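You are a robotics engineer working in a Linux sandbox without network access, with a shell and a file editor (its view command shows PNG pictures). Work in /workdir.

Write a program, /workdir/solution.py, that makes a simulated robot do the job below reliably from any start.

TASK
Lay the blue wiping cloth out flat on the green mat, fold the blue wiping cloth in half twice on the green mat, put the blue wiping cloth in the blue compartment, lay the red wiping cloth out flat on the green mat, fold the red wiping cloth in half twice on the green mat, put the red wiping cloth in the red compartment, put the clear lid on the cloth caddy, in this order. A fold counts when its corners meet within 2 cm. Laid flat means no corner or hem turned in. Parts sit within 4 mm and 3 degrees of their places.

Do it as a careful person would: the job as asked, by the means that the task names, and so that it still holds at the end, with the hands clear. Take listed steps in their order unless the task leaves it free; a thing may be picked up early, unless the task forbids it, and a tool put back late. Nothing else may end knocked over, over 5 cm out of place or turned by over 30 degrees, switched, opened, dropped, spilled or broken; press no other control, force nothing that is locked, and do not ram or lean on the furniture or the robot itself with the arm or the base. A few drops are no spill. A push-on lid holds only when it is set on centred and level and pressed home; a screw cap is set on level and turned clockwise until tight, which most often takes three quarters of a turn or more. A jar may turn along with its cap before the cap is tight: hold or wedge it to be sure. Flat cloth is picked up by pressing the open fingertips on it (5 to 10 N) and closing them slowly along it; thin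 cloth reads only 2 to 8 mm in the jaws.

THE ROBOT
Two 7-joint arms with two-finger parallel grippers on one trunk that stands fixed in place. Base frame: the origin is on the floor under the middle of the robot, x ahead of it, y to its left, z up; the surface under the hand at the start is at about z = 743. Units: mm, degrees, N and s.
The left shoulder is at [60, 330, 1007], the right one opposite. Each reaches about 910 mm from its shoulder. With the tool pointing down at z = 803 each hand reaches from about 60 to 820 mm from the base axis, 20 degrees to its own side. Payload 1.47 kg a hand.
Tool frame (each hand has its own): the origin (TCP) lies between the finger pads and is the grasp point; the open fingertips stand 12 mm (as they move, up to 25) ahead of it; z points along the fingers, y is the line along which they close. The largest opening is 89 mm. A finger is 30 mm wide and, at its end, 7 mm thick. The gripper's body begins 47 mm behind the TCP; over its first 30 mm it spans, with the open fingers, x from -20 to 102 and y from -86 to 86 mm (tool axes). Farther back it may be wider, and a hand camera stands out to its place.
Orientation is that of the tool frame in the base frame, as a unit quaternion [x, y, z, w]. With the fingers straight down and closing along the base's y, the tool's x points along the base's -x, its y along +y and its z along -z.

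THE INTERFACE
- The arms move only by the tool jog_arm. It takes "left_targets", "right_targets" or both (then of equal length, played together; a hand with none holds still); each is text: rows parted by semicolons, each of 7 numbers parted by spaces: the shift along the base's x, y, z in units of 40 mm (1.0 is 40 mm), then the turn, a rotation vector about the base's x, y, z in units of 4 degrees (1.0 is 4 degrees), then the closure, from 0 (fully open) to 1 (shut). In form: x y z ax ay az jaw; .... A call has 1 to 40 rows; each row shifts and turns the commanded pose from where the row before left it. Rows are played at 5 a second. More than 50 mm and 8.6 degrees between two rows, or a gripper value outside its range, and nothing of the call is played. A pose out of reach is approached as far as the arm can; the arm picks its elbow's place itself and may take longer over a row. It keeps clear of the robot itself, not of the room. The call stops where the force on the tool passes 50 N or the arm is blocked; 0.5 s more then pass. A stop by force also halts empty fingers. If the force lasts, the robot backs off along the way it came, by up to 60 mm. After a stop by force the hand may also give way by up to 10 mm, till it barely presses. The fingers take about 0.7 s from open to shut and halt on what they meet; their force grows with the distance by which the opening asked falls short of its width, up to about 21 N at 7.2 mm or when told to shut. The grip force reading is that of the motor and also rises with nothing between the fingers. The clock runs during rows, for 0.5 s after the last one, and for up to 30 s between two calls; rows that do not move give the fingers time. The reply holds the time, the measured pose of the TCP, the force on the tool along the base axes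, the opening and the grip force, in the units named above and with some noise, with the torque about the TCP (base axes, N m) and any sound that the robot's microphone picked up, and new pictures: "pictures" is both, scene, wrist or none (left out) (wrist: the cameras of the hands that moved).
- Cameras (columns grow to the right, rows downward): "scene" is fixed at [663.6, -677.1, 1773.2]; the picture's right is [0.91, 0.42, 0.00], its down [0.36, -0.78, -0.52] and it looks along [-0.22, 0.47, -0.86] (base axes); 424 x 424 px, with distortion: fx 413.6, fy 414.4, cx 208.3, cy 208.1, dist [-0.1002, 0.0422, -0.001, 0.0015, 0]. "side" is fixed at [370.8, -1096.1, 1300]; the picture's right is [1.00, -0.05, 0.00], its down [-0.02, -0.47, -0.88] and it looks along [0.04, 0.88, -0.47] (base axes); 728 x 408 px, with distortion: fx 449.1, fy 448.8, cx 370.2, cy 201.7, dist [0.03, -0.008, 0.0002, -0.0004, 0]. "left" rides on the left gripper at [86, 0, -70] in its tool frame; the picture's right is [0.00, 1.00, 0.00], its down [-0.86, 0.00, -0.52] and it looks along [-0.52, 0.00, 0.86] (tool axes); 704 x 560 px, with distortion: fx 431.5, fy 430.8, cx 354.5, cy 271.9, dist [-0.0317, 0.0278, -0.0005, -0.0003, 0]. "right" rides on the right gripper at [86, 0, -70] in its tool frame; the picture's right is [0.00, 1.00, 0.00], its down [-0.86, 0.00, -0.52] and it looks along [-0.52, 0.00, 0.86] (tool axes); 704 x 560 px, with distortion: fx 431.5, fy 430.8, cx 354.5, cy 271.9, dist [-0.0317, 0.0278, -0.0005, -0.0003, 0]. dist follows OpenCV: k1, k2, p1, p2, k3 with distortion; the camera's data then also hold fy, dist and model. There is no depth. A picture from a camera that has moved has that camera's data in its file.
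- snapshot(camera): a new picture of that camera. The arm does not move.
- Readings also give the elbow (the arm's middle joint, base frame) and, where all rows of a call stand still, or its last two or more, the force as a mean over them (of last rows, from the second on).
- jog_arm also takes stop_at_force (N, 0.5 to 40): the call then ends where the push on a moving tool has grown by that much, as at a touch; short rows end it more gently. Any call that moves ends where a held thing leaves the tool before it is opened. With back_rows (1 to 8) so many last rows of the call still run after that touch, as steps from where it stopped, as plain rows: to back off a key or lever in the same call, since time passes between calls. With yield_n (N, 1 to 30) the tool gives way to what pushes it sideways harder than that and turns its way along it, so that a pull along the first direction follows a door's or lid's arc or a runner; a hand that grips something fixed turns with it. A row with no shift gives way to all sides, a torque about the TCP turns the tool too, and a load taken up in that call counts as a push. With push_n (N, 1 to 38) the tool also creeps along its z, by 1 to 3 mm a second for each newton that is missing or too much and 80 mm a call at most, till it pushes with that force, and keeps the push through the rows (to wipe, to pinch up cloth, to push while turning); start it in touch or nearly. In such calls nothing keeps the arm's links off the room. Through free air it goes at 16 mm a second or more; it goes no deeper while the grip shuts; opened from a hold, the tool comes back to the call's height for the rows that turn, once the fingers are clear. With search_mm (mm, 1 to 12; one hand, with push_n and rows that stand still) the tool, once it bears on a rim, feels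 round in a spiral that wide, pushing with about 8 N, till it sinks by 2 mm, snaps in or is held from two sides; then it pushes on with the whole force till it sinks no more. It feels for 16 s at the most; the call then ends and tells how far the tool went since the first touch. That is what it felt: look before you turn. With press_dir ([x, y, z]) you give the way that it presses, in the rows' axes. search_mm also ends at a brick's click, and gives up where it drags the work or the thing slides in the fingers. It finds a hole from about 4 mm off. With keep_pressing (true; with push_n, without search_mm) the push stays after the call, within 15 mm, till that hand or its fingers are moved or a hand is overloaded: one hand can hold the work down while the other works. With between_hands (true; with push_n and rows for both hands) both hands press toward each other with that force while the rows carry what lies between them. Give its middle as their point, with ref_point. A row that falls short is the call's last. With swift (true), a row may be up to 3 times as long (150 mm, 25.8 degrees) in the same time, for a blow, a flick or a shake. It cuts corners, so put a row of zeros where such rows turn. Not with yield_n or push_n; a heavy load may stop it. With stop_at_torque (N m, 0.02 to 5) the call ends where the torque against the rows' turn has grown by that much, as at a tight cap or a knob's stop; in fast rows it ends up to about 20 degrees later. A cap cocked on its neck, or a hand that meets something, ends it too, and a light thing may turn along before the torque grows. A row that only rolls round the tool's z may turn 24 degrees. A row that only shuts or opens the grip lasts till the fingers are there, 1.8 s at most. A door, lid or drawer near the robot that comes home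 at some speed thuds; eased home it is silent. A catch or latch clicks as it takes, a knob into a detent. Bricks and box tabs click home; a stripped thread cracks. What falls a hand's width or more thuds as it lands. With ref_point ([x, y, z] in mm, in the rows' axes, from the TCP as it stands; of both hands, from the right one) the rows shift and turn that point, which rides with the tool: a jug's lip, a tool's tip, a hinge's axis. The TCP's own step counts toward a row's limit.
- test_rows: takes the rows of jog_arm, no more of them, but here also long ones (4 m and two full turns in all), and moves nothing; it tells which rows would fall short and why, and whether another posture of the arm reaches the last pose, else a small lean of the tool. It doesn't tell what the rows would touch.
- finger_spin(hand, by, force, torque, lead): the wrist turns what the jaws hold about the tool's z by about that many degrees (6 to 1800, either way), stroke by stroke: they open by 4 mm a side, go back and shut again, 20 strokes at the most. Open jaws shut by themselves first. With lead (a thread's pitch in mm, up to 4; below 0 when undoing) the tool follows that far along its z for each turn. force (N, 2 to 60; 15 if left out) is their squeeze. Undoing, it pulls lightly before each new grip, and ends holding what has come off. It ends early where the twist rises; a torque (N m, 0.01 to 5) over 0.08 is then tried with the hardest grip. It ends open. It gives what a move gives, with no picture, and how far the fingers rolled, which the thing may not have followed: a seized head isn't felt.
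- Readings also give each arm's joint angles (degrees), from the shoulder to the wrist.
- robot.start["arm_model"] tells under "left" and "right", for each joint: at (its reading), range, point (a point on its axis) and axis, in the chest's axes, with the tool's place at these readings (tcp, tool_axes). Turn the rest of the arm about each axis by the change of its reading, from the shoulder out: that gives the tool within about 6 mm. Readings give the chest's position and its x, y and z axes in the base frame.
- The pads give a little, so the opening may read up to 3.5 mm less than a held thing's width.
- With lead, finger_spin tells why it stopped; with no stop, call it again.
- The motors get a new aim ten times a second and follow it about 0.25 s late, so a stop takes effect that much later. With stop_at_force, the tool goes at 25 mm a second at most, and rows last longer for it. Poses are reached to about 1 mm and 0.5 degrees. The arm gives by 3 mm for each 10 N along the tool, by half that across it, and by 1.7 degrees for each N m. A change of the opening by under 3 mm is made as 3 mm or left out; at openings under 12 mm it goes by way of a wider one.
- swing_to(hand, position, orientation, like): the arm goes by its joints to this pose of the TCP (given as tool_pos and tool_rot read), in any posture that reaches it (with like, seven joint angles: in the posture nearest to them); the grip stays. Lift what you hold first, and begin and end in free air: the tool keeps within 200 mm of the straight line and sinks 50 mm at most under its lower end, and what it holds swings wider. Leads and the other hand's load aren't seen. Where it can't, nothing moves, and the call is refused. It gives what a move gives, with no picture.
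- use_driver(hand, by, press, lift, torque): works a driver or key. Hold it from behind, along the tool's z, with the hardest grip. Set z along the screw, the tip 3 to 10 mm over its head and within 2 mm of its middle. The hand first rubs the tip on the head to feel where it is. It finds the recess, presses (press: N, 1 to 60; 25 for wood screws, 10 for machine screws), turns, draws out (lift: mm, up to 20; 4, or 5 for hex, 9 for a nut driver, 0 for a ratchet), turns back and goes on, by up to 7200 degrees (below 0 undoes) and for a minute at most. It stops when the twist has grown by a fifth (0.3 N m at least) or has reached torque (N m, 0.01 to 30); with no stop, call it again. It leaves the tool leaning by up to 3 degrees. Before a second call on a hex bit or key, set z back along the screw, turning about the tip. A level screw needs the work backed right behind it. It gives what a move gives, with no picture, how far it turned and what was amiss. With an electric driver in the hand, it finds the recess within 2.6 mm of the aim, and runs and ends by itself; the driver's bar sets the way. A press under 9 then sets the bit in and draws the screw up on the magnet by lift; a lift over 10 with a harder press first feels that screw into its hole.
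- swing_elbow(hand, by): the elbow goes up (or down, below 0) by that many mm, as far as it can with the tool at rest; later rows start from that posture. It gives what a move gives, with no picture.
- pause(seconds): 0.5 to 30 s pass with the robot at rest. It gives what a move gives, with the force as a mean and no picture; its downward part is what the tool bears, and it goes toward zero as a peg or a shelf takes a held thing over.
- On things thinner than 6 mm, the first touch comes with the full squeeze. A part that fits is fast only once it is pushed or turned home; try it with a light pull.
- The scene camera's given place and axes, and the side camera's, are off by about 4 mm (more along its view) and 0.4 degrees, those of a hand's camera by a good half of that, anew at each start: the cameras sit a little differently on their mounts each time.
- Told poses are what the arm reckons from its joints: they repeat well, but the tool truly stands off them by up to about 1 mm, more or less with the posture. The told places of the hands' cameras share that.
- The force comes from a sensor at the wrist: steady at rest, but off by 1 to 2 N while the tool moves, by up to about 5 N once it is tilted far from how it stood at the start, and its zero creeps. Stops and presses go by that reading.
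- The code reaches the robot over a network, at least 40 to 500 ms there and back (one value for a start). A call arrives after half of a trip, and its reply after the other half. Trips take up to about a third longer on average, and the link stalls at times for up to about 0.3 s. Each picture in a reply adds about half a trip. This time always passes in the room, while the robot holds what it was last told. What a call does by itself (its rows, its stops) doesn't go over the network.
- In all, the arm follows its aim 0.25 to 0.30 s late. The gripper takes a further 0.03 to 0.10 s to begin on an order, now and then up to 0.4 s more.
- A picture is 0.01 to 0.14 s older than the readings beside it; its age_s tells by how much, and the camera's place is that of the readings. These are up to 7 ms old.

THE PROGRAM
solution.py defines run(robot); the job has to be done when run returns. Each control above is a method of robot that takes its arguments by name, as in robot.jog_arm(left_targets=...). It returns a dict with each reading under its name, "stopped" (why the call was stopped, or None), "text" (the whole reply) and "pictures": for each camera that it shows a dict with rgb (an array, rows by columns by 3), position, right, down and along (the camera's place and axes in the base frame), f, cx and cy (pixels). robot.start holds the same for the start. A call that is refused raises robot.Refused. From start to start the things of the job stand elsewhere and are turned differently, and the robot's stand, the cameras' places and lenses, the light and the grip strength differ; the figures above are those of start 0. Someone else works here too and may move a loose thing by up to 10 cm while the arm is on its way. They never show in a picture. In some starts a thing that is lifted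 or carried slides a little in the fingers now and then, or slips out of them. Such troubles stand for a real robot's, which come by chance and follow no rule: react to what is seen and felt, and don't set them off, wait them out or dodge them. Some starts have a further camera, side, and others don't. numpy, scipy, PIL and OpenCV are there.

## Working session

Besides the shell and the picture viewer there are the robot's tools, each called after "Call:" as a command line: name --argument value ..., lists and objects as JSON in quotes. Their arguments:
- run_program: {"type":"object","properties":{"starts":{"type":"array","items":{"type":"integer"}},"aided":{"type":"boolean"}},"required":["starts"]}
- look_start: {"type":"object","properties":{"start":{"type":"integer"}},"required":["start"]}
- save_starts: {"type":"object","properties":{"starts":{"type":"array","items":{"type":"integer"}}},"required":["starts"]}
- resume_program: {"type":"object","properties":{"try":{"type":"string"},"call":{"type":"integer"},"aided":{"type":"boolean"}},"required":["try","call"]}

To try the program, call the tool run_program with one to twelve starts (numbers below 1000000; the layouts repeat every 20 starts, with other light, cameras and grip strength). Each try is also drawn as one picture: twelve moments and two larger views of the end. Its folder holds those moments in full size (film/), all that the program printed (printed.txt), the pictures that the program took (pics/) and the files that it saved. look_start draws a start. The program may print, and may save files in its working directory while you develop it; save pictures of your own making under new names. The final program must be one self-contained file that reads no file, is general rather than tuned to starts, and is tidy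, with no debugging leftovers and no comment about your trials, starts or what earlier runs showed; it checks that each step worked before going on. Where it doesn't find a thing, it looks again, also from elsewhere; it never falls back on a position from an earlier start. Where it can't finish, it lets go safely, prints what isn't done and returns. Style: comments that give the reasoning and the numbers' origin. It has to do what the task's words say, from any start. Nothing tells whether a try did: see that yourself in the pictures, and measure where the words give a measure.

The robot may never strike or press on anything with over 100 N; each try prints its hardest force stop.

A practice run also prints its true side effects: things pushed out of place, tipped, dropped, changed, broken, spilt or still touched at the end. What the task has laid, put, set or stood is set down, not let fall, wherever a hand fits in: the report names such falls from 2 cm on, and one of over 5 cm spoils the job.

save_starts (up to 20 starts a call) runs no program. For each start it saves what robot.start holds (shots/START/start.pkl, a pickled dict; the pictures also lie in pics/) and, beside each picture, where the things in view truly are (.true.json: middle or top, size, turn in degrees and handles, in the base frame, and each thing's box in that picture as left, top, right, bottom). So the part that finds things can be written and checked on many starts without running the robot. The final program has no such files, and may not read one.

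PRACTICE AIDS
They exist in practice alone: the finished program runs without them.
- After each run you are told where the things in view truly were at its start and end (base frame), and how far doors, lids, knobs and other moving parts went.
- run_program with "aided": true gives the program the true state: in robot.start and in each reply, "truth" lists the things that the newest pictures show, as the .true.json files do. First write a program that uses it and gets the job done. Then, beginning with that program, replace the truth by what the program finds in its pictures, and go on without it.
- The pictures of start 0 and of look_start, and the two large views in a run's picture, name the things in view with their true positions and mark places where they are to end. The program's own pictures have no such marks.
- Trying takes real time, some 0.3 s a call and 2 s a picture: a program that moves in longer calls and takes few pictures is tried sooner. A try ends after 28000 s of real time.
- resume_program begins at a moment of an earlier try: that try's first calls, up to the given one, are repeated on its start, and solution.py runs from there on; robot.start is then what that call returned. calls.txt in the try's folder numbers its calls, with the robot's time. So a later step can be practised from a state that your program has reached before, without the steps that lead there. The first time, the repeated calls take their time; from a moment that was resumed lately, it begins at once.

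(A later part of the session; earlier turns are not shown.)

Call:
run_program --starts '[0,1,3,4,5,7,10,11,12,13,14,16]' --aided true

```text
start 0: the program ran to its end; ended at 555 s after 242 calls; force stops 0; side effects: none; picture: runs/026_start0/film.png
truly, at the start (base frame, mm): blue wiping cloth middle [359.0, 297.0, 758.0], its own corners [[318.0, 390.0, 741.0], [330.0, 300.0, 741.0], [330.0, 194.0, 744.0], [427.0, 345.0, 742.0]], 29% lying open; green mat top [439.0, 45.0, 743.0], turned -90.0 degrees; blue compartment top [343.0, -260.0, 744.0], turned -90.0 degrees; red wiping cloth middle [624.0, 358.0, 760.0], its own corners [[542.0, 401.0, 756.0], [606.0, 356.0, 743.0], [594.0, 309.0, 741.0], [680.0, 435.0, 741.0]], 25% lying open; red compartment top [524.0, -260.0, 744.0], turned -90.0 degrees; clear lid middle [522.0, -513.0, 758.0], turned -87.0 degrees; cloth caddy middle [434.0, -260.0, 765.0], turned -90.0 degrees
truly, at the end (base frame, mm): blue wiping cloth middle [338.0, -267.0, 752.0], its own corners [[259.0, -220.0, 745.0], [277.0, -200.0, 748.0], [276.0, -202.0, 758.0], [264.0, -236.0, 745.0]], 25% lying open; green mat top [439.0, 45.0, 743.0], turned -90.0 degrees; blue compartment top [343.0, -260.0, 744.0], turned -90.0 degrees; red wiping cloth middle [511.0, 133.0, 751.0], its own corners [[417.0, -15.0, 752.0], [446.0, 185.0, 745.0], [582.0, 233.0, 754.0], [482.0, 101.0, 781.0]], 28% lying open; red compartment top [524.0, -260.0, 744.0], turned -90.0 degrees; clear lid middle [434.0, -259.0, 801.0], turned -90.0 degrees; cloth caddy middle [434.0, -260.0, 765.0], turned -90.0 degrees

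start 1: the program ran to its end; ended at 650 s after 295 calls; force stops 0; side effects: none; picture: runs/026_start1/film.png
truly, at the start (base frame, mm): blue wiping cloth middle [406.0, 331.0, 759.0], its own corners [[426.0, 430.0, 741.0], [394.0, 341.0, 741.0], [334.0, 267.0, 741.0], [490.0, 344.0, 743.0]], 27% lying open; green mat top [489.0, 45.0, 743.0], turned -90.0 degrees; blue compartment top [393.0, -260.0, 744.0], turned -90.0 degrees; red wiping cloth middle [675.0, 355.0, 761.0], its own corners [[596.0, 407.0, 753.0], [653.0, 348.0, 742.0], [639.0, 307.0, 741.0], [724.0, 436.0, 741.0]], 23% lying open; red compartment top [574.0, -260.0, 744.0], turned -90.0 degrees; clear lid middle [556.0, -461.0, 758.0], turned -90.0 degrees; cloth caddy middle [484.0, -260.0, 765.0], turned -90.0 degrees
truly, at the end (base frame, mm): blue wiping cloth middle [470.0, 41.0, 745.0], its own corners [[608.0, 175.0, 744.0], [600.0, -101.0, 744.0], [339.0, -96.0, 744.0], [346.0, 172.0, 744.0]], 96% lying open; green mat top [489.0, 45.0, 743.0], turned -90.0 degrees; blue compartment top [393.0, -260.0, 744.0], turned -90.0 degrees; red wiping cloth middle [675.0, 355.0, 761.0], its own corners [[596.0, 407.0, 753.0], [653.0, 348.0, 742.0], [639.0, 307.0, 741.0], [724.0, 436.0, 741.0]], 23% lying open; red compartment top [574.0, -260.0, 744.0], turned -90.0 degrees; clear lid middle [483.0, -259.0, 801.0], turned -90.0 degrees; cloth caddy middle [484.0, -260.0, 765.0], turned -90.0 degrees

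start 3: the program ran to its end; ended at 675 s after 285 calls; force stops 0; side effects: none; picture: runs/026_start3/film.png
truly, at the start (base frame, mm): blue wiping cloth middle [280.0, 179.0, 758.0], its own corners [[286.0, 290.0, 741.0], [258.0, 182.0, 741.0], [214.0, 115.0, 741.0], [388.0, 184.0, 743.0]], 30% lying open; green mat top [439.0, -55.0, 743.0], turned -90.0 degrees; blue compartment top [343.0, -360.0, 744.0], turned -90.0 degrees; red wiping cloth middle [579.0, 225.0, 759.0], its own corners [[477.0, 246.0, 757.0], [551.0, 223.0, 741.0], [566.0, 167.0, 746.0], [604.0, 341.0, 741.0]], 32% lying open; red compartment top [524.0, -360.0, 744.0], turned -90.0 degrees; clear lid middle [418.0, -594.0, 758.0], turned -91.0 degrees; cloth caddy middle [434.0, -360.0, 765.0], turned -90.0 degrees
truly, at the end (base frame, mm): blue wiping cloth middle [457.0, -55.0, 749.0], its own corners [[390.0, -193.0, 744.0], [373.0, 79.0, 744.0], [395.0, 65.0, 744.0], [433.0, -162.0, 744.0]], 50% lying open; green mat top [439.0, -55.0, 743.0], turned -90.0 degrees; blue compartment top [343.0, -360.0, 744.0], turned -90.0 degrees; red wiping cloth middle [579.0, 225.0, 759.0], its own corners [[477.0, 246.0, 757.0], [551.0, 223.0, 741.0], [566.0, 167.0, 746.0], [604.0, 341.0, 741.0]], 32% lying open; red compartment top [524.0, -360.0, 744.0], turned -90.0 degrees; clear lid middle [435.0, -361.0, 801.0], turned -90.0 degrees; cloth caddy middle [434.0, -360.0, 765.0], turned -90.0 degrees

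start 4: the program ran to its end; ended at 722 s after 328 calls; force stops 0; side effects: none; picture: runs/026_start4/film.png
truly, at the start (base frame, mm): blue wiping cloth middle [440.0, 383.0, 759.0], its own corners [[444.0, 487.0, 741.0], [427.0, 390.0, 741.0], [369.0, 328.0, 743.0], [533.0, 374.0, 741.0]], 27% lying open; green mat top [539.0, 145.0, 743.0], turned -90.0 degrees; blue compartment top [443.0, -160.0, 744.0], turned -90.0 degrees; red wiping cloth middle [751.0, 495.0, 757.0], its own corners [[664.0, 463.0, 755.0], [734.0, 455.0, 741.0], [844.0, 410.0, 741.0], [742.0, 634.0, 741.0]], 35% lying open; red compartment top [624.0, -160.0, 744.0], turned -90.0 degrees; clear lid middle [584.0, -417.0, 758.0], turned -86.0 degrees; cloth caddy middle [534.0, -160.0, 765.0], turned -90.0 degrees
truly, at the end (base frame, mm): blue wiping cloth middle [583.0, 140.0, 747.0], its own corners [[459.0, 263.0, 744.0], [503.0, 1.0, 752.0], [714.0, 8.0, 748.0], [684.0, 275.0, 756.0]], 78% lying open; green mat top [539.0, 145.0, 743.0], turned -90.0 degrees; blue compartment top [443.0, -160.0, 744.0], turned -90.0 degrees; red wiping cloth middle [751.0, 495.0, 757.0], its own corners [[664.0, 463.0, 755.0], [734.0, 455.0, 741.0], [844.0, 410.0, 741.0], [742.0, 634.0, 741.0]], 35% lying open; red compartment top [624.0, -161.0, 744.0], turned -90.0 degrees; clear lid middle [533.0, -159.0, 801.0], turned -90.0 degrees; cloth caddy middle [534.0, -160.0, 765.0], turned -90.0 degrees

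start 5: the program ran to its end; ended at 588 s after 218 calls; force stops 0; side effects: none; picture: runs/026_start5/film.png
truly, at the start (base frame, mm): blue wiping cloth middle [346.0, 195.0, 759.0], its own corners [[327.0, 291.0, 742.0], [310.0, 200.0, 741.0], [291.0, 136.0, 754.0], [440.0, 225.0, 741.0]], 27% lying open; green mat top [439.0, -55.0, 743.0], turned -90.0 degrees; blue compartment top [343.0, -360.0, 744.0], turned -90.0 degrees; red wiping cloth middle [567.0, 252.0, 757.0], its own corners [[482.0, 272.0, 756.0], [549.0, 259.0, 741.0], [542.0, 180.0, 754.0], [548.0, 350.0, 741.0]], 28% lying open; red compartment top [524.0, -360.0, 744.0], turned -90.0 degrees; clear lid middle [407.0, -617.0, 758.0], turned -91.0 degrees; cloth caddy middle [434.0, -360.0, 765.0], turned -90.0 degrees
truly, at the end (base frame, mm): blue wiping cloth middle [450.0, 33.0, 749.0], its own corners [[538.0, 206.0, 741.0], [384.0, 20.0, 747.0], [465.0, -153.0, 750.0], [360.0, 60.0, 750.0]], 42% lying open; green mat top [439.0, -55.0, 743.0], turned -90.0 degrees; blue compartment top [344.0, -360.0, 744.0], turned -90.0 degrees; red wiping cloth middle [567.0, 252.0, 757.0], its own corners [[482.0, 272.0, 756.0], [549.0, 259.0, 741.0], [541.0, 191.0, 753.0], [548.0, 350.0, 741.0]], 28% lying open; red compartment top [525.0, -360.0, 744.0], turned -90.0 degrees; clear lid middle [434.0, -359.0, 801.0], turned -90.0 degrees; cloth caddy middle [435.0, -360.0, 765.0], turned -90.0 degrees

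start 7: the program ran to its end; ended at 782 s after 376 calls; force stops 0; side effects: none; picture: runs/026_start7/film.png
truly, at the start (base frame, mm): blue wiping cloth middle [336.0, 349.0, 760.0], its own corners [[332.0, 459.0, 741.0], [321.0, 357.0, 741.0], [281.0, 287.0, 741.0], [446.0, 354.0, 743.0]], 29% lying open; green mat top [439.0, 45.0, 743.0], turned -90.0 degrees; blue compartment top [343.0, -260.0, 744.0], turned -90.0 degrees; red wiping cloth middle [640.0, 343.0, 760.0], its own corners [[547.0, 361.0, 747.0], [606.0, 327.0, 741.0], [631.0, 277.0, 756.0], [641.0, 456.0, 741.0]], 26% lying open; red compartment top [524.0, -260.0, 744.0], turned -90.0 degrees; clear lid middle [463.0, -496.0, 758.0], turned -100.0 degrees; cloth caddy middle [434.0, -260.0, 765.0], turned -90.0 degrees
truly, at the end (base frame, mm): blue wiping cloth middle [449.0, 40.0, 745.0], its own corners [[308.0, 172.0, 746.0], [327.0, -106.0, 744.0], [595.0, -90.0, 744.0], [573.0, 186.0, 747.0]], 96% lying open; green mat top [439.0, 45.0, 743.0], turned -90.0 degrees; blue compartment top [343.0, -260.0, 744.0], turned -90.0 degrees; red wiping cloth middle [640.0, 343.0, 760.0], its own corners [[547.0, 361.0, 747.0], [606.0, 327.0, 741.0], [631.0, 277.0, 756.0], [641.0, 456.0, 741.0]], 26% lying open; red compartment top [524.0, -260.0, 744.0], turned -90.0 degrees; clear lid middle [435.0, -260.0, 801.0], turned -90.0 degrees; cloth caddy middle [434.0, -260.0, 765.0], turned -90.0 degrees

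start 10: the program ran to its end; ended at 785 s after 350 calls; force stops 0; side effects: none; picture: runs/026_start10/film.png
truly, at the start (base frame, mm): blue wiping cloth middle [311.0, 320.0, 757.0], its own corners [[320.0, 428.0, 741.0], [300.0, 332.0, 741.0], [241.0, 261.0, 759.0], [418.0, 326.0, 743.0]], 30% lying open; green mat top [439.0, 45.0, 743.0], turned -90.0 degrees; blue compartment top [343.0, -260.0, 744.0], turned -90.0 degrees; red wiping cloth middle [644.0, 337.0, 759.0], its own corners [[559.0, 356.0, 755.0], [622.0, 344.0, 741.0], [608.0, 284.0, 764.0], [675.0, 451.0, 741.0]], 29% lying open; red compartment top [524.0, -260.0, 744.0], turned -90.0 degrees; clear lid middle [430.0, -496.0, 758.0], turned -82.0 degrees; cloth caddy middle [434.0, -260.0, 765.0], turned -90.0 degrees
truly, at the end (base frame, mm): blue wiping cloth middle [439.0, 45.0, 745.0], its own corners [[304.0, -95.0, 744.0], [303.0, 177.0, 749.0], [567.0, 187.0, 746.0], [572.0, -89.0, 745.0]], 94% lying open; green mat top [439.0, 45.0, 743.0], turned -90.0 degrees; blue compartment top [342.0, -260.0, 744.0], turned -90.0 degrees; red wiping cloth middle [644.0, 337.0, 759.0], its own corners [[559.0, 356.0, 755.0], [622.0, 344.0, 741.0], [608.0, 284.0, 764.0], [675.0, 451.0, 741.0]], 29% lying open; red compartment top [523.0, -260.0, 744.0], turned -90.0 degrees; clear lid middle [431.0, -258.0, 801.0], turned -90.0 degrees; cloth caddy middle [432.0, -260.0, 765.0], turned -90.0 degrees

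start 11: the program ran to its end; ended at 610 s after 241 calls; force stops 0; side effects: none; picture: runs/026_start11/film.png
truly, at the start (base frame, mm): blue wiping cloth middle [379.0, 371.0, 758.0], its own corners [[341.0, 481.0, 747.0], [337.0, 370.0, 741.0], [363.0, 247.0, 741.0], [463.0, 410.0, 743.0]], 30% lying open; green mat top [439.0, 45.0, 743.0], turned -90.0 degrees; blue compartment top [343.0, -260.0, 744.0], turned -90.0 degrees; red wiping cloth middle [605.0, 366.0, 761.0], its own corners [[526.0, 390.0, 753.0], [572.0, 359.0, 741.0], [576.0, 305.0, 756.0], [637.0, 462.0, 741.0]], 24% lying open; red compartment top [524.0, -260.0, 744.0], turned -90.0 degrees; clear lid middle [423.0, -494.0, 758.0], turned -99.0 degrees; cloth caddy middle [434.0, -260.0, 765.0], turned -90.0 degrees
truly, at the end (base frame, mm): blue wiping cloth middle [340.0, -263.0, 755.0], its own corners [[291.0, -207.0, 745.0], [272.0, -222.0, 745.0], [266.0, -192.0, 745.0], [278.0, -196.0, 745.0]], 24% lying open; green mat top [439.0, 45.0, 743.0], turned -90.0 degrees; blue compartment top [344.0, -261.0, 744.0], turned -90.0 degrees; red wiping cloth middle [363.0, 52.0, 747.0], its own corners [[249.0, 200.0, 754.0], [239.0, -59.0, 749.0], [477.0, -94.0, 744.0], [466.0, 178.0, 744.0]], 84% lying open; red compartment top [525.0, -262.0, 744.0], turned -90.0 degrees; clear lid middle [435.0, -261.0, 801.0], turned -91.0 degrees; cloth caddy middle [434.0, -261.0, 765.0], turned -90.0 degrees

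start 12: the program ran to its end; ended at 528 s after 223 calls; force stops 0; side effects: none; picture: runs/026_start12/film.png
truly, at the start (base frame, mm): blue wiping cloth middle [376.0, 362.0, 759.0], its own corners [[345.0, 463.0, 741.0], [335.0, 367.0, 741.0], [344.0, 269.0, 744.0], [462.0, 399.0, 741.0]], 30% lying open; green mat top [439.0, 145.0, 743.0], turned -90.0 degrees; blue compartment top [344.0, -160.0, 744.0], turned -90.0 degrees; red wiping cloth middle [606.0, 490.0, 761.0], its own corners [[511.0, 478.0, 768.0], [571.0, 473.0, 741.0], [582.0, 427.0, 772.0], [568.0, 596.0, 741.0]], 26% lying open; red compartment top [525.0, -160.0, 744.0], turned -90.0 degrees; clear lid middle [500.0, -418.0, 758.0], turned -88.0 degrees; cloth caddy middle [434.0, -160.0, 765.0], turned -90.0 degrees
truly, at the end (base frame, mm): blue wiping cloth middle [356.0, -157.0, 752.0], its own corners [[322.0, -75.0, 761.0], [281.0, -107.0, 745.0], [305.0, -79.0, 753.0], [342.0, -75.0, 769.0]], 28% lying open; green mat top [439.0, 145.0, 743.0], turned -90.0 degrees; blue compartment top [343.0, -163.0, 744.0], turned -89.0 degrees; red wiping cloth middle [424.0, 70.0, 758.0], its own corners [[412.0, 53.0, 765.0], [398.0, 128.0, 764.0], [487.0, 129.0, 747.0], [353.0, 115.0, 744.0]], 22% lying open; red compartment top [524.0, -162.0, 744.0], turned -89.0 degrees; clear lid middle [435.0, -161.0, 801.0], turned -89.0 degrees; cloth caddy middle [434.0, -162.0, 765.0], turned -89.0 degrees

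start 13: the program ran to its end; ended at 626 s after 301 calls; force stops 1, the hardest at 50 N; side effects: none; picture: runs/026_start13/film.png
truly, at the start (base frame, mm): blue wiping cloth middle [333.0, 325.0, 760.0], its own corners [[310.0, 419.0, 741.0], [305.0, 341.0, 741.0], [290.0, 253.0, 752.0], [418.0, 352.0, 741.0]], 27% lying open; green mat top [439.0, 45.0, 743.0], turned -90.0 degrees; blue compartment top [343.0, -260.0, 744.0], turned -90.0 degrees; red wiping cloth middle [623.0, 329.0, 759.0], its own corners [[552.0, 368.0, 750.0], [603.0, 338.0, 741.0], [581.0, 277.0, 758.0], [660.0, 434.0, 741.0]], 29% lying open; red compartment top [524.0, -260.0, 744.0], turned -90.0 degrees; clear lid middle [474.0, -488.0, 758.0], turned -97.0 degrees; cloth caddy middle [434.0, -260.0, 765.0], turned -90.0 degrees
truly, at the end (base frame, mm): blue wiping cloth middle [343.0, -257.0, 751.0], its own corners [[271.0, -199.0, 745.0], [261.0, -220.0, 745.0], [289.0, -184.0, 745.0], [287.0, -188.0, 749.0]], 27% lying open; green mat top [439.0, 45.0, 743.0], turned -90.0 degrees; red wiping cloth middle [393.0, 27.0, 751.0], its own corners [[385.0, -75.0, 752.0], [305.0, -108.0, 744.0], [270.0, 141.0, 749.0], [431.0, 153.0, 757.0]], 59% lying open; clear lid middle [474.0, -488.0, 758.0], turned -97.0 degrees; cloth caddy middle [434.0, -260.0, 765.0], turned -90.0 degrees

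start 14: the program ran to its end; ended at 656 s after 295 calls; force stops 0; side effects: none; picture: runs/026_start14/film.png
truly, at the start (base frame, mm): blue wiping cloth middle [375.0, 321.0, 758.0], its own corners [[356.0, 419.0, 743.0], [332.0, 329.0, 741.0], [325.0, 242.0, 741.0], [456.0, 350.0, 741.0]], 27% lying open; green mat top [439.0, -5.0, 743.0], turned -90.0 degrees; blue compartment top [343.0, -310.0, 744.0], turned -90.0 degrees; red wiping cloth middle [627.0, 303.0, 760.0], its own corners [[535.0, 335.0, 751.0], [612.0, 301.0, 742.0], [619.0, 247.0, 761.0], [636.0, 404.0, 741.0]], 26% lying open; red compartment top [524.0, -310.0, 744.0], turned -90.0 degrees; clear lid middle [523.0, -559.0, 758.0], turned -83.0 degrees; cloth caddy middle [434.0, -310.0, 765.0], turned -90.0 degrees
truly, at the end (base frame, mm): blue wiping cloth middle [373.0, -11.0, 749.0], its own corners [[482.0, 129.0, 744.0], [463.0, -134.0, 744.0], [249.0, -152.0, 747.0], [286.0, 74.0, 745.0]], 77% lying open; green mat top [439.0, -5.0, 743.0], turned -90.0 degrees; blue compartment top [343.0, -310.0, 744.0], turned -90.0 degrees; red wiping cloth middle [627.0, 303.0, 760.0], its own corners [[535.0, 335.0, 751.0], [612.0, 301.0, 742.0], [619.0, 247.0, 761.0], [636.0, 404.0, 741.0]], 26% lying open; clear lid middle [435.0, -310.0, 801.0], turned -90.0 degrees; cloth caddy middle [434.0, -310.0, 765.0], turned -90.0 degrees

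start 16: the program ran to its end; ended at 664 s after 262 calls; force stops 0; side effects: none; picture: runs/026_start16/film.png
truly, at the start (base frame, mm): blue wiping cloth middle [390.0, 420.0, 757.0], its own corners [[317.0, 509.0, 741.0], [359.0, 420.0, 741.0], [389.0, 344.0, 741.0], [464.0, 494.0, 743.0]], 29% lying open; green mat top [489.0, 95.0, 743.0], turned -90.0 degrees; blue compartment top [394.0, -210.0, 744.0], turned -90.0 degrees; red wiping cloth middle [712.0, 400.0, 761.0], its own corners [[623.0, 394.0, 752.0], [681.0, 401.0, 741.0], [689.0, 332.0, 744.0], [735.0, 514.0, 741.0]], 24% lying open; red compartment top [575.0, -210.0, 744.0], turned -90.0 degrees; clear lid middle [560.0, -444.0, 758.0], turned 82.0 degrees; cloth caddy middle [484.0, -210.0, 765.0], turned -90.0 degrees
truly, at the end (base frame, mm): blue wiping cloth middle [408.0, -194.0, 754.0], its own corners [[342.0, -134.0, 746.0], [343.0, -148.0, 745.0], [407.0, -123.0, 782.0], [393.0, -123.0, 782.0]], 26% lying open; green mat top [489.0, 95.0, 743.0], turned -90.0 degrees; blue compartment top [393.0, -211.0, 744.0], turned -90.0 degrees; red wiping cloth middle [483.0, 69.0, 758.0], its own corners [[476.0, 38.0, 759.0], [425.0, -57.0, 744.0], [466.0, 50.0, 744.0], [488.0, 187.0, 744.0]], 32% lying open; red compartment top [574.0, -210.0, 744.0], turned -90.0 degrees; clear lid middle [483.0, -209.0, 801.0], turned 90.0 degrees; cloth caddy middle [484.0, -211.0, 765.0], turned -90.0 degrees
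```

```bash
cd /workdir; for s in 0 1 3 4 5 7 10 11 12 13 14 16; do echo == $s; grep -E "FLAT|^R[123]|Error|Trouble:|FellShort:|LATE|LID|real|tops" runs/026_start$s/log.txt | sed "s/{'name.*lies_open/ open/; s/<run_path>.//; s/np.float64//g" | cut -c1-215; done
```

```text
== 0
Trouble: the right hand holds no cloth
248s FLAT 551,-98,1 545,173,1 282,167,13 289,-96,14 0.95
R1 lean=15 shallow=6 taut=3 step=24 back=0 bias=0 [[-2, 3, -9], [-11, -6, -10]] sides [143, 282, 140, 279] cut 7 dent 8 area 0.507 at [441, 35] +1
R2 lean=0 shallow=6 w=60 press=10 taut=0 bias=0 35 [[-6, -4, -4], [5, 12, 0], [5, 12, 8], [-3, -20, -4]] sides [149, 139, 146, 141] cut 12 dent 9 area 0.262 at [431, -6] +7
R3 w=40 press=14 out=2 38 [[-10, -6, -4], [8, 14, -1], [6, 12, 9], [-5, -22, -4]] [347, -260]  open': 0.25}
Trouble: the left hand holds no cloth
LATE
tops [(799.042242383792), (793.7414581636223)]
tops [(792.5418502741974), (792.9416052077845)]
LID DONE
real 2367
== 1
 76s FLAT 368,172,1 371,-99,1 630,-99,1 628,173,4 0.96
R1 lean=25 shallow=4 taut=3 step=24 back=0 bias=2 [[17, -11, 0], [38, -12, 0]] sides [149, 287, 158, 284] cut 9 dent 6 area 0.555 at [440, 42] +0
149s FLAT 349,171,1 355,-104,1 618,-102,1 616,171,3 0.96
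R1 lean=15 shallow=6 taut=3 step=24 back=0 bias=2 [[20, -5, 0], [23, -3, 0]] sides [149, 281, 142, 285] cut 6 dent 4 area 0.525 at [441, 36] +1
LATE
tops [(794.6414091496532), (799.5414091496532)]
tops [(792.8416052077845), (792.9416052072943)]
LID DONE
real 2338
== 3
Trouble: the right hand holds no cloth
243s FLAT 572,-190,1 308,-193,1 304,83,1 574,77,4 0.96
R1 lean=15 shallow=6 taut=3 step=24 back=0 bias=2 [[17, -19, 0], [-32, 9, -8]] sides [144, 280, 143, 292] cut 7 dent 9 area 0.525 at [435, -48] +2
598s FLAT 327,-174,1 327,92,1 592,87,12 571,-163,18 0.92
LATE
tops [(793.2418495853451), (793.5414581642106)]
LID DONE
real 2297
== 4
    cloth = job.lay_flat(c); say(arms, 'FLAT')
Trouble: the blue cloth does not come flat
LATE
Trouble: stopped in row 6 (right hand): the held thing left the tool; the commanded pose is now the measured one
tops [(799.3423404035915), (793.8414581636223)]
tops [(792.9417522494954), (793.1414581626417)]
LID DONE
real 2422
== 5
172s FLAT 314,86,1 302,-186,1 574,-197,1 578,77,2 0.96
R1 lean=15 shallow=4 taut=3 step=24 back=0 bias=0 [[23, 2, 0], [10, 5, -1]] sides [145, 281, 139, 283] cut 7 dent 7 area 0.509 at [426, -47] +0
Trouble: the hands hold the cloth too near together
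LATE
tops [(794.8416052072943), (799.6414581636222)]
tops [(793.1414581644067), (793.2414091496532)]
LID DONE
real 2346
== 7
159s FLAT 337,176,3 346,-101,1 611,-93,1 601,182,1 0.95
R1 lean=15 shallow=6 taut=3 step=24 back=0 bias=2 [[8, -72, -1], [2, -12, 0]] sides [124, 273, 142, 289] cut 8 dent 6 area 0.474 at [432, 42] -1
LATE
tops [(792.5414581642106), (793.0416048613937)]
LID DONE
real 2297
== 10
272s FLAT 305,177,4 301,-96,1 571,-106,1 576,171,3 0.96
R1 lean=15 shallow=4 taut=3 step=24 back=0 bias=0 [[10, -5, -4], [-16, 7, -1]] sides [138, 274, 140, 283] cut 7 dent 6 area 0.492 at [435, 40] -1
R2 lean=20 shallow=6 w=75 press=10 taut=4 bias=0 62 [[-22, 2, 2], [-12, -24, -1], [10, -3, -1], [25, 26, -1]] sides [142, 159, 152, 158] cut 11 dent 13 area 0.297 at [443, 9] -1
Trouble: the left hand holds no cloth
Trouble: the left hand holds no cloth
LATE
tops [(793.4415559163102), 787.0]
tops [(793.4417522494954), 787.0]
tops [(793.4414091493592), (793.3414091493592)]
LID DONE
real 2378
== 11
Trouble: the right hand holds no cloth
370s FLAT 564,-102,1 296,-98,1 294,177,2 567,173,1 0.96
R1 lean=25 shallow=6 taut=3 step=24 back=0 bias=2 [[9, -5, -2], [-18, 5, -2]] sides [142, 279, 135, 274] cut 2 dent 6 area 0.490 at [434, 41] +4
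R2 lean=20 shallow=6 w=60 press=10 taut=0 bias=0 40 [[23, -2, 0], [-6, -18, 0], [-15, 12, 0], [-1, 6, 0]] sides [141, 139, 154, 132] cut 13 dent 10 area 0.256 at [443, 12] -10
R3 w=60 press=8 out=2 31 [[14, -3, 0], [-5, -18, 0], [-11, 12, 0], [1, 8, 0]] [346, -261]  open': 0.24}
LATE
tops [(792.6414581642106), (793.2414091496532)]
LID DONE
real 2319
== 12
100s FLAT 589,-14,5 328,-1,1 334,270,4 595,260,1 0.95
R1 lean=15 shallow=4 taut=3 step=24 back=0 bias=0 [[15, 4, -5], [3, 3, -2]] sides [141, 283, 141, 281] cut 5 dent 4 area 0.507 at [429, 134] -0
R2 lean=0 shallow=4 w=75 press=10 taut=4 bias=0 42 [[0, 0, -1], [-7, -20, -1], [-8, 5, 3], [15, 16, 0]] sides [147, 143, 141, 154] cut 10 dent 9 area 0.272 at [432, 100] +2
R3 w=40 press=8 out=10 73 [[10, 9, 4], [-32, -23, -12], [-8, 5, -4], [30, 9, 12]] [344, -162]  open': 0.28}
LATE
tops [(792.841458161269), (793.3414581626417)]
LID DONE
real 2350
== 13
278s FLAT 293,176,1 295,-91,1 563,-92,2 559,178,1 0.94
R1 lean=15 shallow=4 taut=3 step=24 back=0 bias=2 [[6, -1, -2], [14, -10, 0]] sides [139, 279, 143, 284] cut 12 dent 9 area 0.505 at [432, 36] +1
R2 lean=20 shallow=4 w=60 press=10 taut=0 bias=0 32 [[-8, 7, 0], [-10, -14, 0], [12, -7, 0], [6, 13, 0]] sides [147, 149, 144, 143] cut 6 dent 4 area 0.269 at [434, 28] +0
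R3 w=40 press=14 out=2 46 [[-6, -1, -1], [-16, -22, -1], [12, 14, -1], [10, 10, 3]] [344, -260]  open': 0.27}
FellShort: an arm fell short of its way
FellShort: an arm fell short of its way
FellShort: an arm fell short of its way
FellShort: an arm fell short of its way
FellShort: an arm fell short of its way
FellShort: an arm fell short of its way
FellShort: an arm fell short of its way
FellShort: an arm fell short of its way
FellShort: an arm fell short of its way
FellShort: an arm fell short of its way
FellShort: an arm fell short of its way
LATE
FellShort: an arm fell short of its way
real 2225
== 14
125s FLAT 295,144,1 563,137,1 565,-137,1 295,-128,1 0.95
R1 lean=25 shallow=6 taut=3 step=24 back=0 bias=0 [[22, 1, -1], [-7, 2, 0]] sides [149, 278, 140, 280] cut 5 dent 3 area 0.515 at [443, 1] -5
203s FLAT 308,128,1 577,127,1 579,-144,1 312,-146,1 0.97
R1 lean=15 shallow=4 taut=3 step=24 back=0 bias=0 [[-22, 8, -1], [-24, 4, 0]] sides [151, 279, 143, 285] cut 6 dent 6 area 0.530 at [455, -4] -2
276s FLAT 305,127,1 575,125,1 575,-146,1 308,-148,1 0.96
R1 lean=25 shallow=6 taut=3 step=24 back=0 bias=0 [[28, -2, 0], [-21, 0, 0]] sides [148, 277, 144, 281] cut 5 dent 3 area 0.521 at [442, -2] -2
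LATE
tops [(792.8416052077845), (792.8414091497514)]
LID DONE
real 2328
== 16
113s FLAT 363,256,1 321,-16,1 578,-53,1 623,215,1 0.97
R1 lean=25 shallow=4 taut=3 step=24 back=0 bias=0 [[10, -10, -1], [-32, 12, -2]] sides [133, 285, 157, 284] cut 8 dent 6 area 0.523 at [451, 84] -3
Trouble: the hands would touch each other
405s FLAT 362,261,1 347,-9,1 611,-29,1 623,244,1 0.94
R1 lean=25 shallow=4 taut=3 step=24 back=0 bias=2 [[66, -8, 0], [5, 9, 0]] sides [145, 277, 129, 275] cut 8 dent 7 area 0.480 at [455, 87] -0
482s FLAT 352,218,1 361,-55,1 623,-51,1 618,222,1 0.95
R1 lean=25 shallow=4 taut=3 step=24 back=0 bias=2 [[20, 0, 0], [15, -2, 0]] sides [139, 281, 135, 278] cut 4 dent 4 area 0.490 at [451, 85] -1
R2 lean=0 shallow=4 w=75 press=10 taut=4 bias=0 48 [[-14, 18, 0], [-9, -26, 1], [16, -10, 0], [8, 19, 0]] sides [148, 143, 132, 146] cut 8 dent 6 area 0.257 at [449, 49] +0
R3 w=40 press=8 out=10 77 [[-27, -2, -19], [-27, -16, -20], [35, 10, 19], [20, 8, 21]] [397, -212]  open': 0.26}
LATE
tops [(795.5417522502797), (799.8414580258495)]
tops [(793.7414091497513), (793.2414091497513)]
LID DONE
real 2373
```

```bash
cd /workdir && ls && wc -l src/*.py dev/*.py
```

```text
__pycache__
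dev
ov0.png
ov1.png
pics
runs
shots
solution.py
src
start0
t.png
   303 src/a_motion.py
   323 src/b_vision.py
   147 src/c_cloth.py
   452 src/d_job.py
   134 dev/base.py
    19 dev/dry.py
    29 dev/e1.py
    27 dev/e2.py
    10 dev/e3.py
    22 dev/e4.py
    28 dev/e5.py
    19 dev/e6.py
    27 dev/e7.py
    42 dev/e8.py
    32 dev/fk.py
   101 dev/log.py
    28 dev/mock.py
    31 dev/show.py
    12 dev/showk.py
    18 dev/t1.py
    21 dev/t2.py
     8 dev/t3.py
    36 dev/t4.py
    39 dev/t5.py
     7 dev/t6.py
    16 dev/testcorn.py
    17 dev/testlid.py
    11 dev/tile.py
     5 dev/tops.py
    32 dev/vis.py
  1996 total
```

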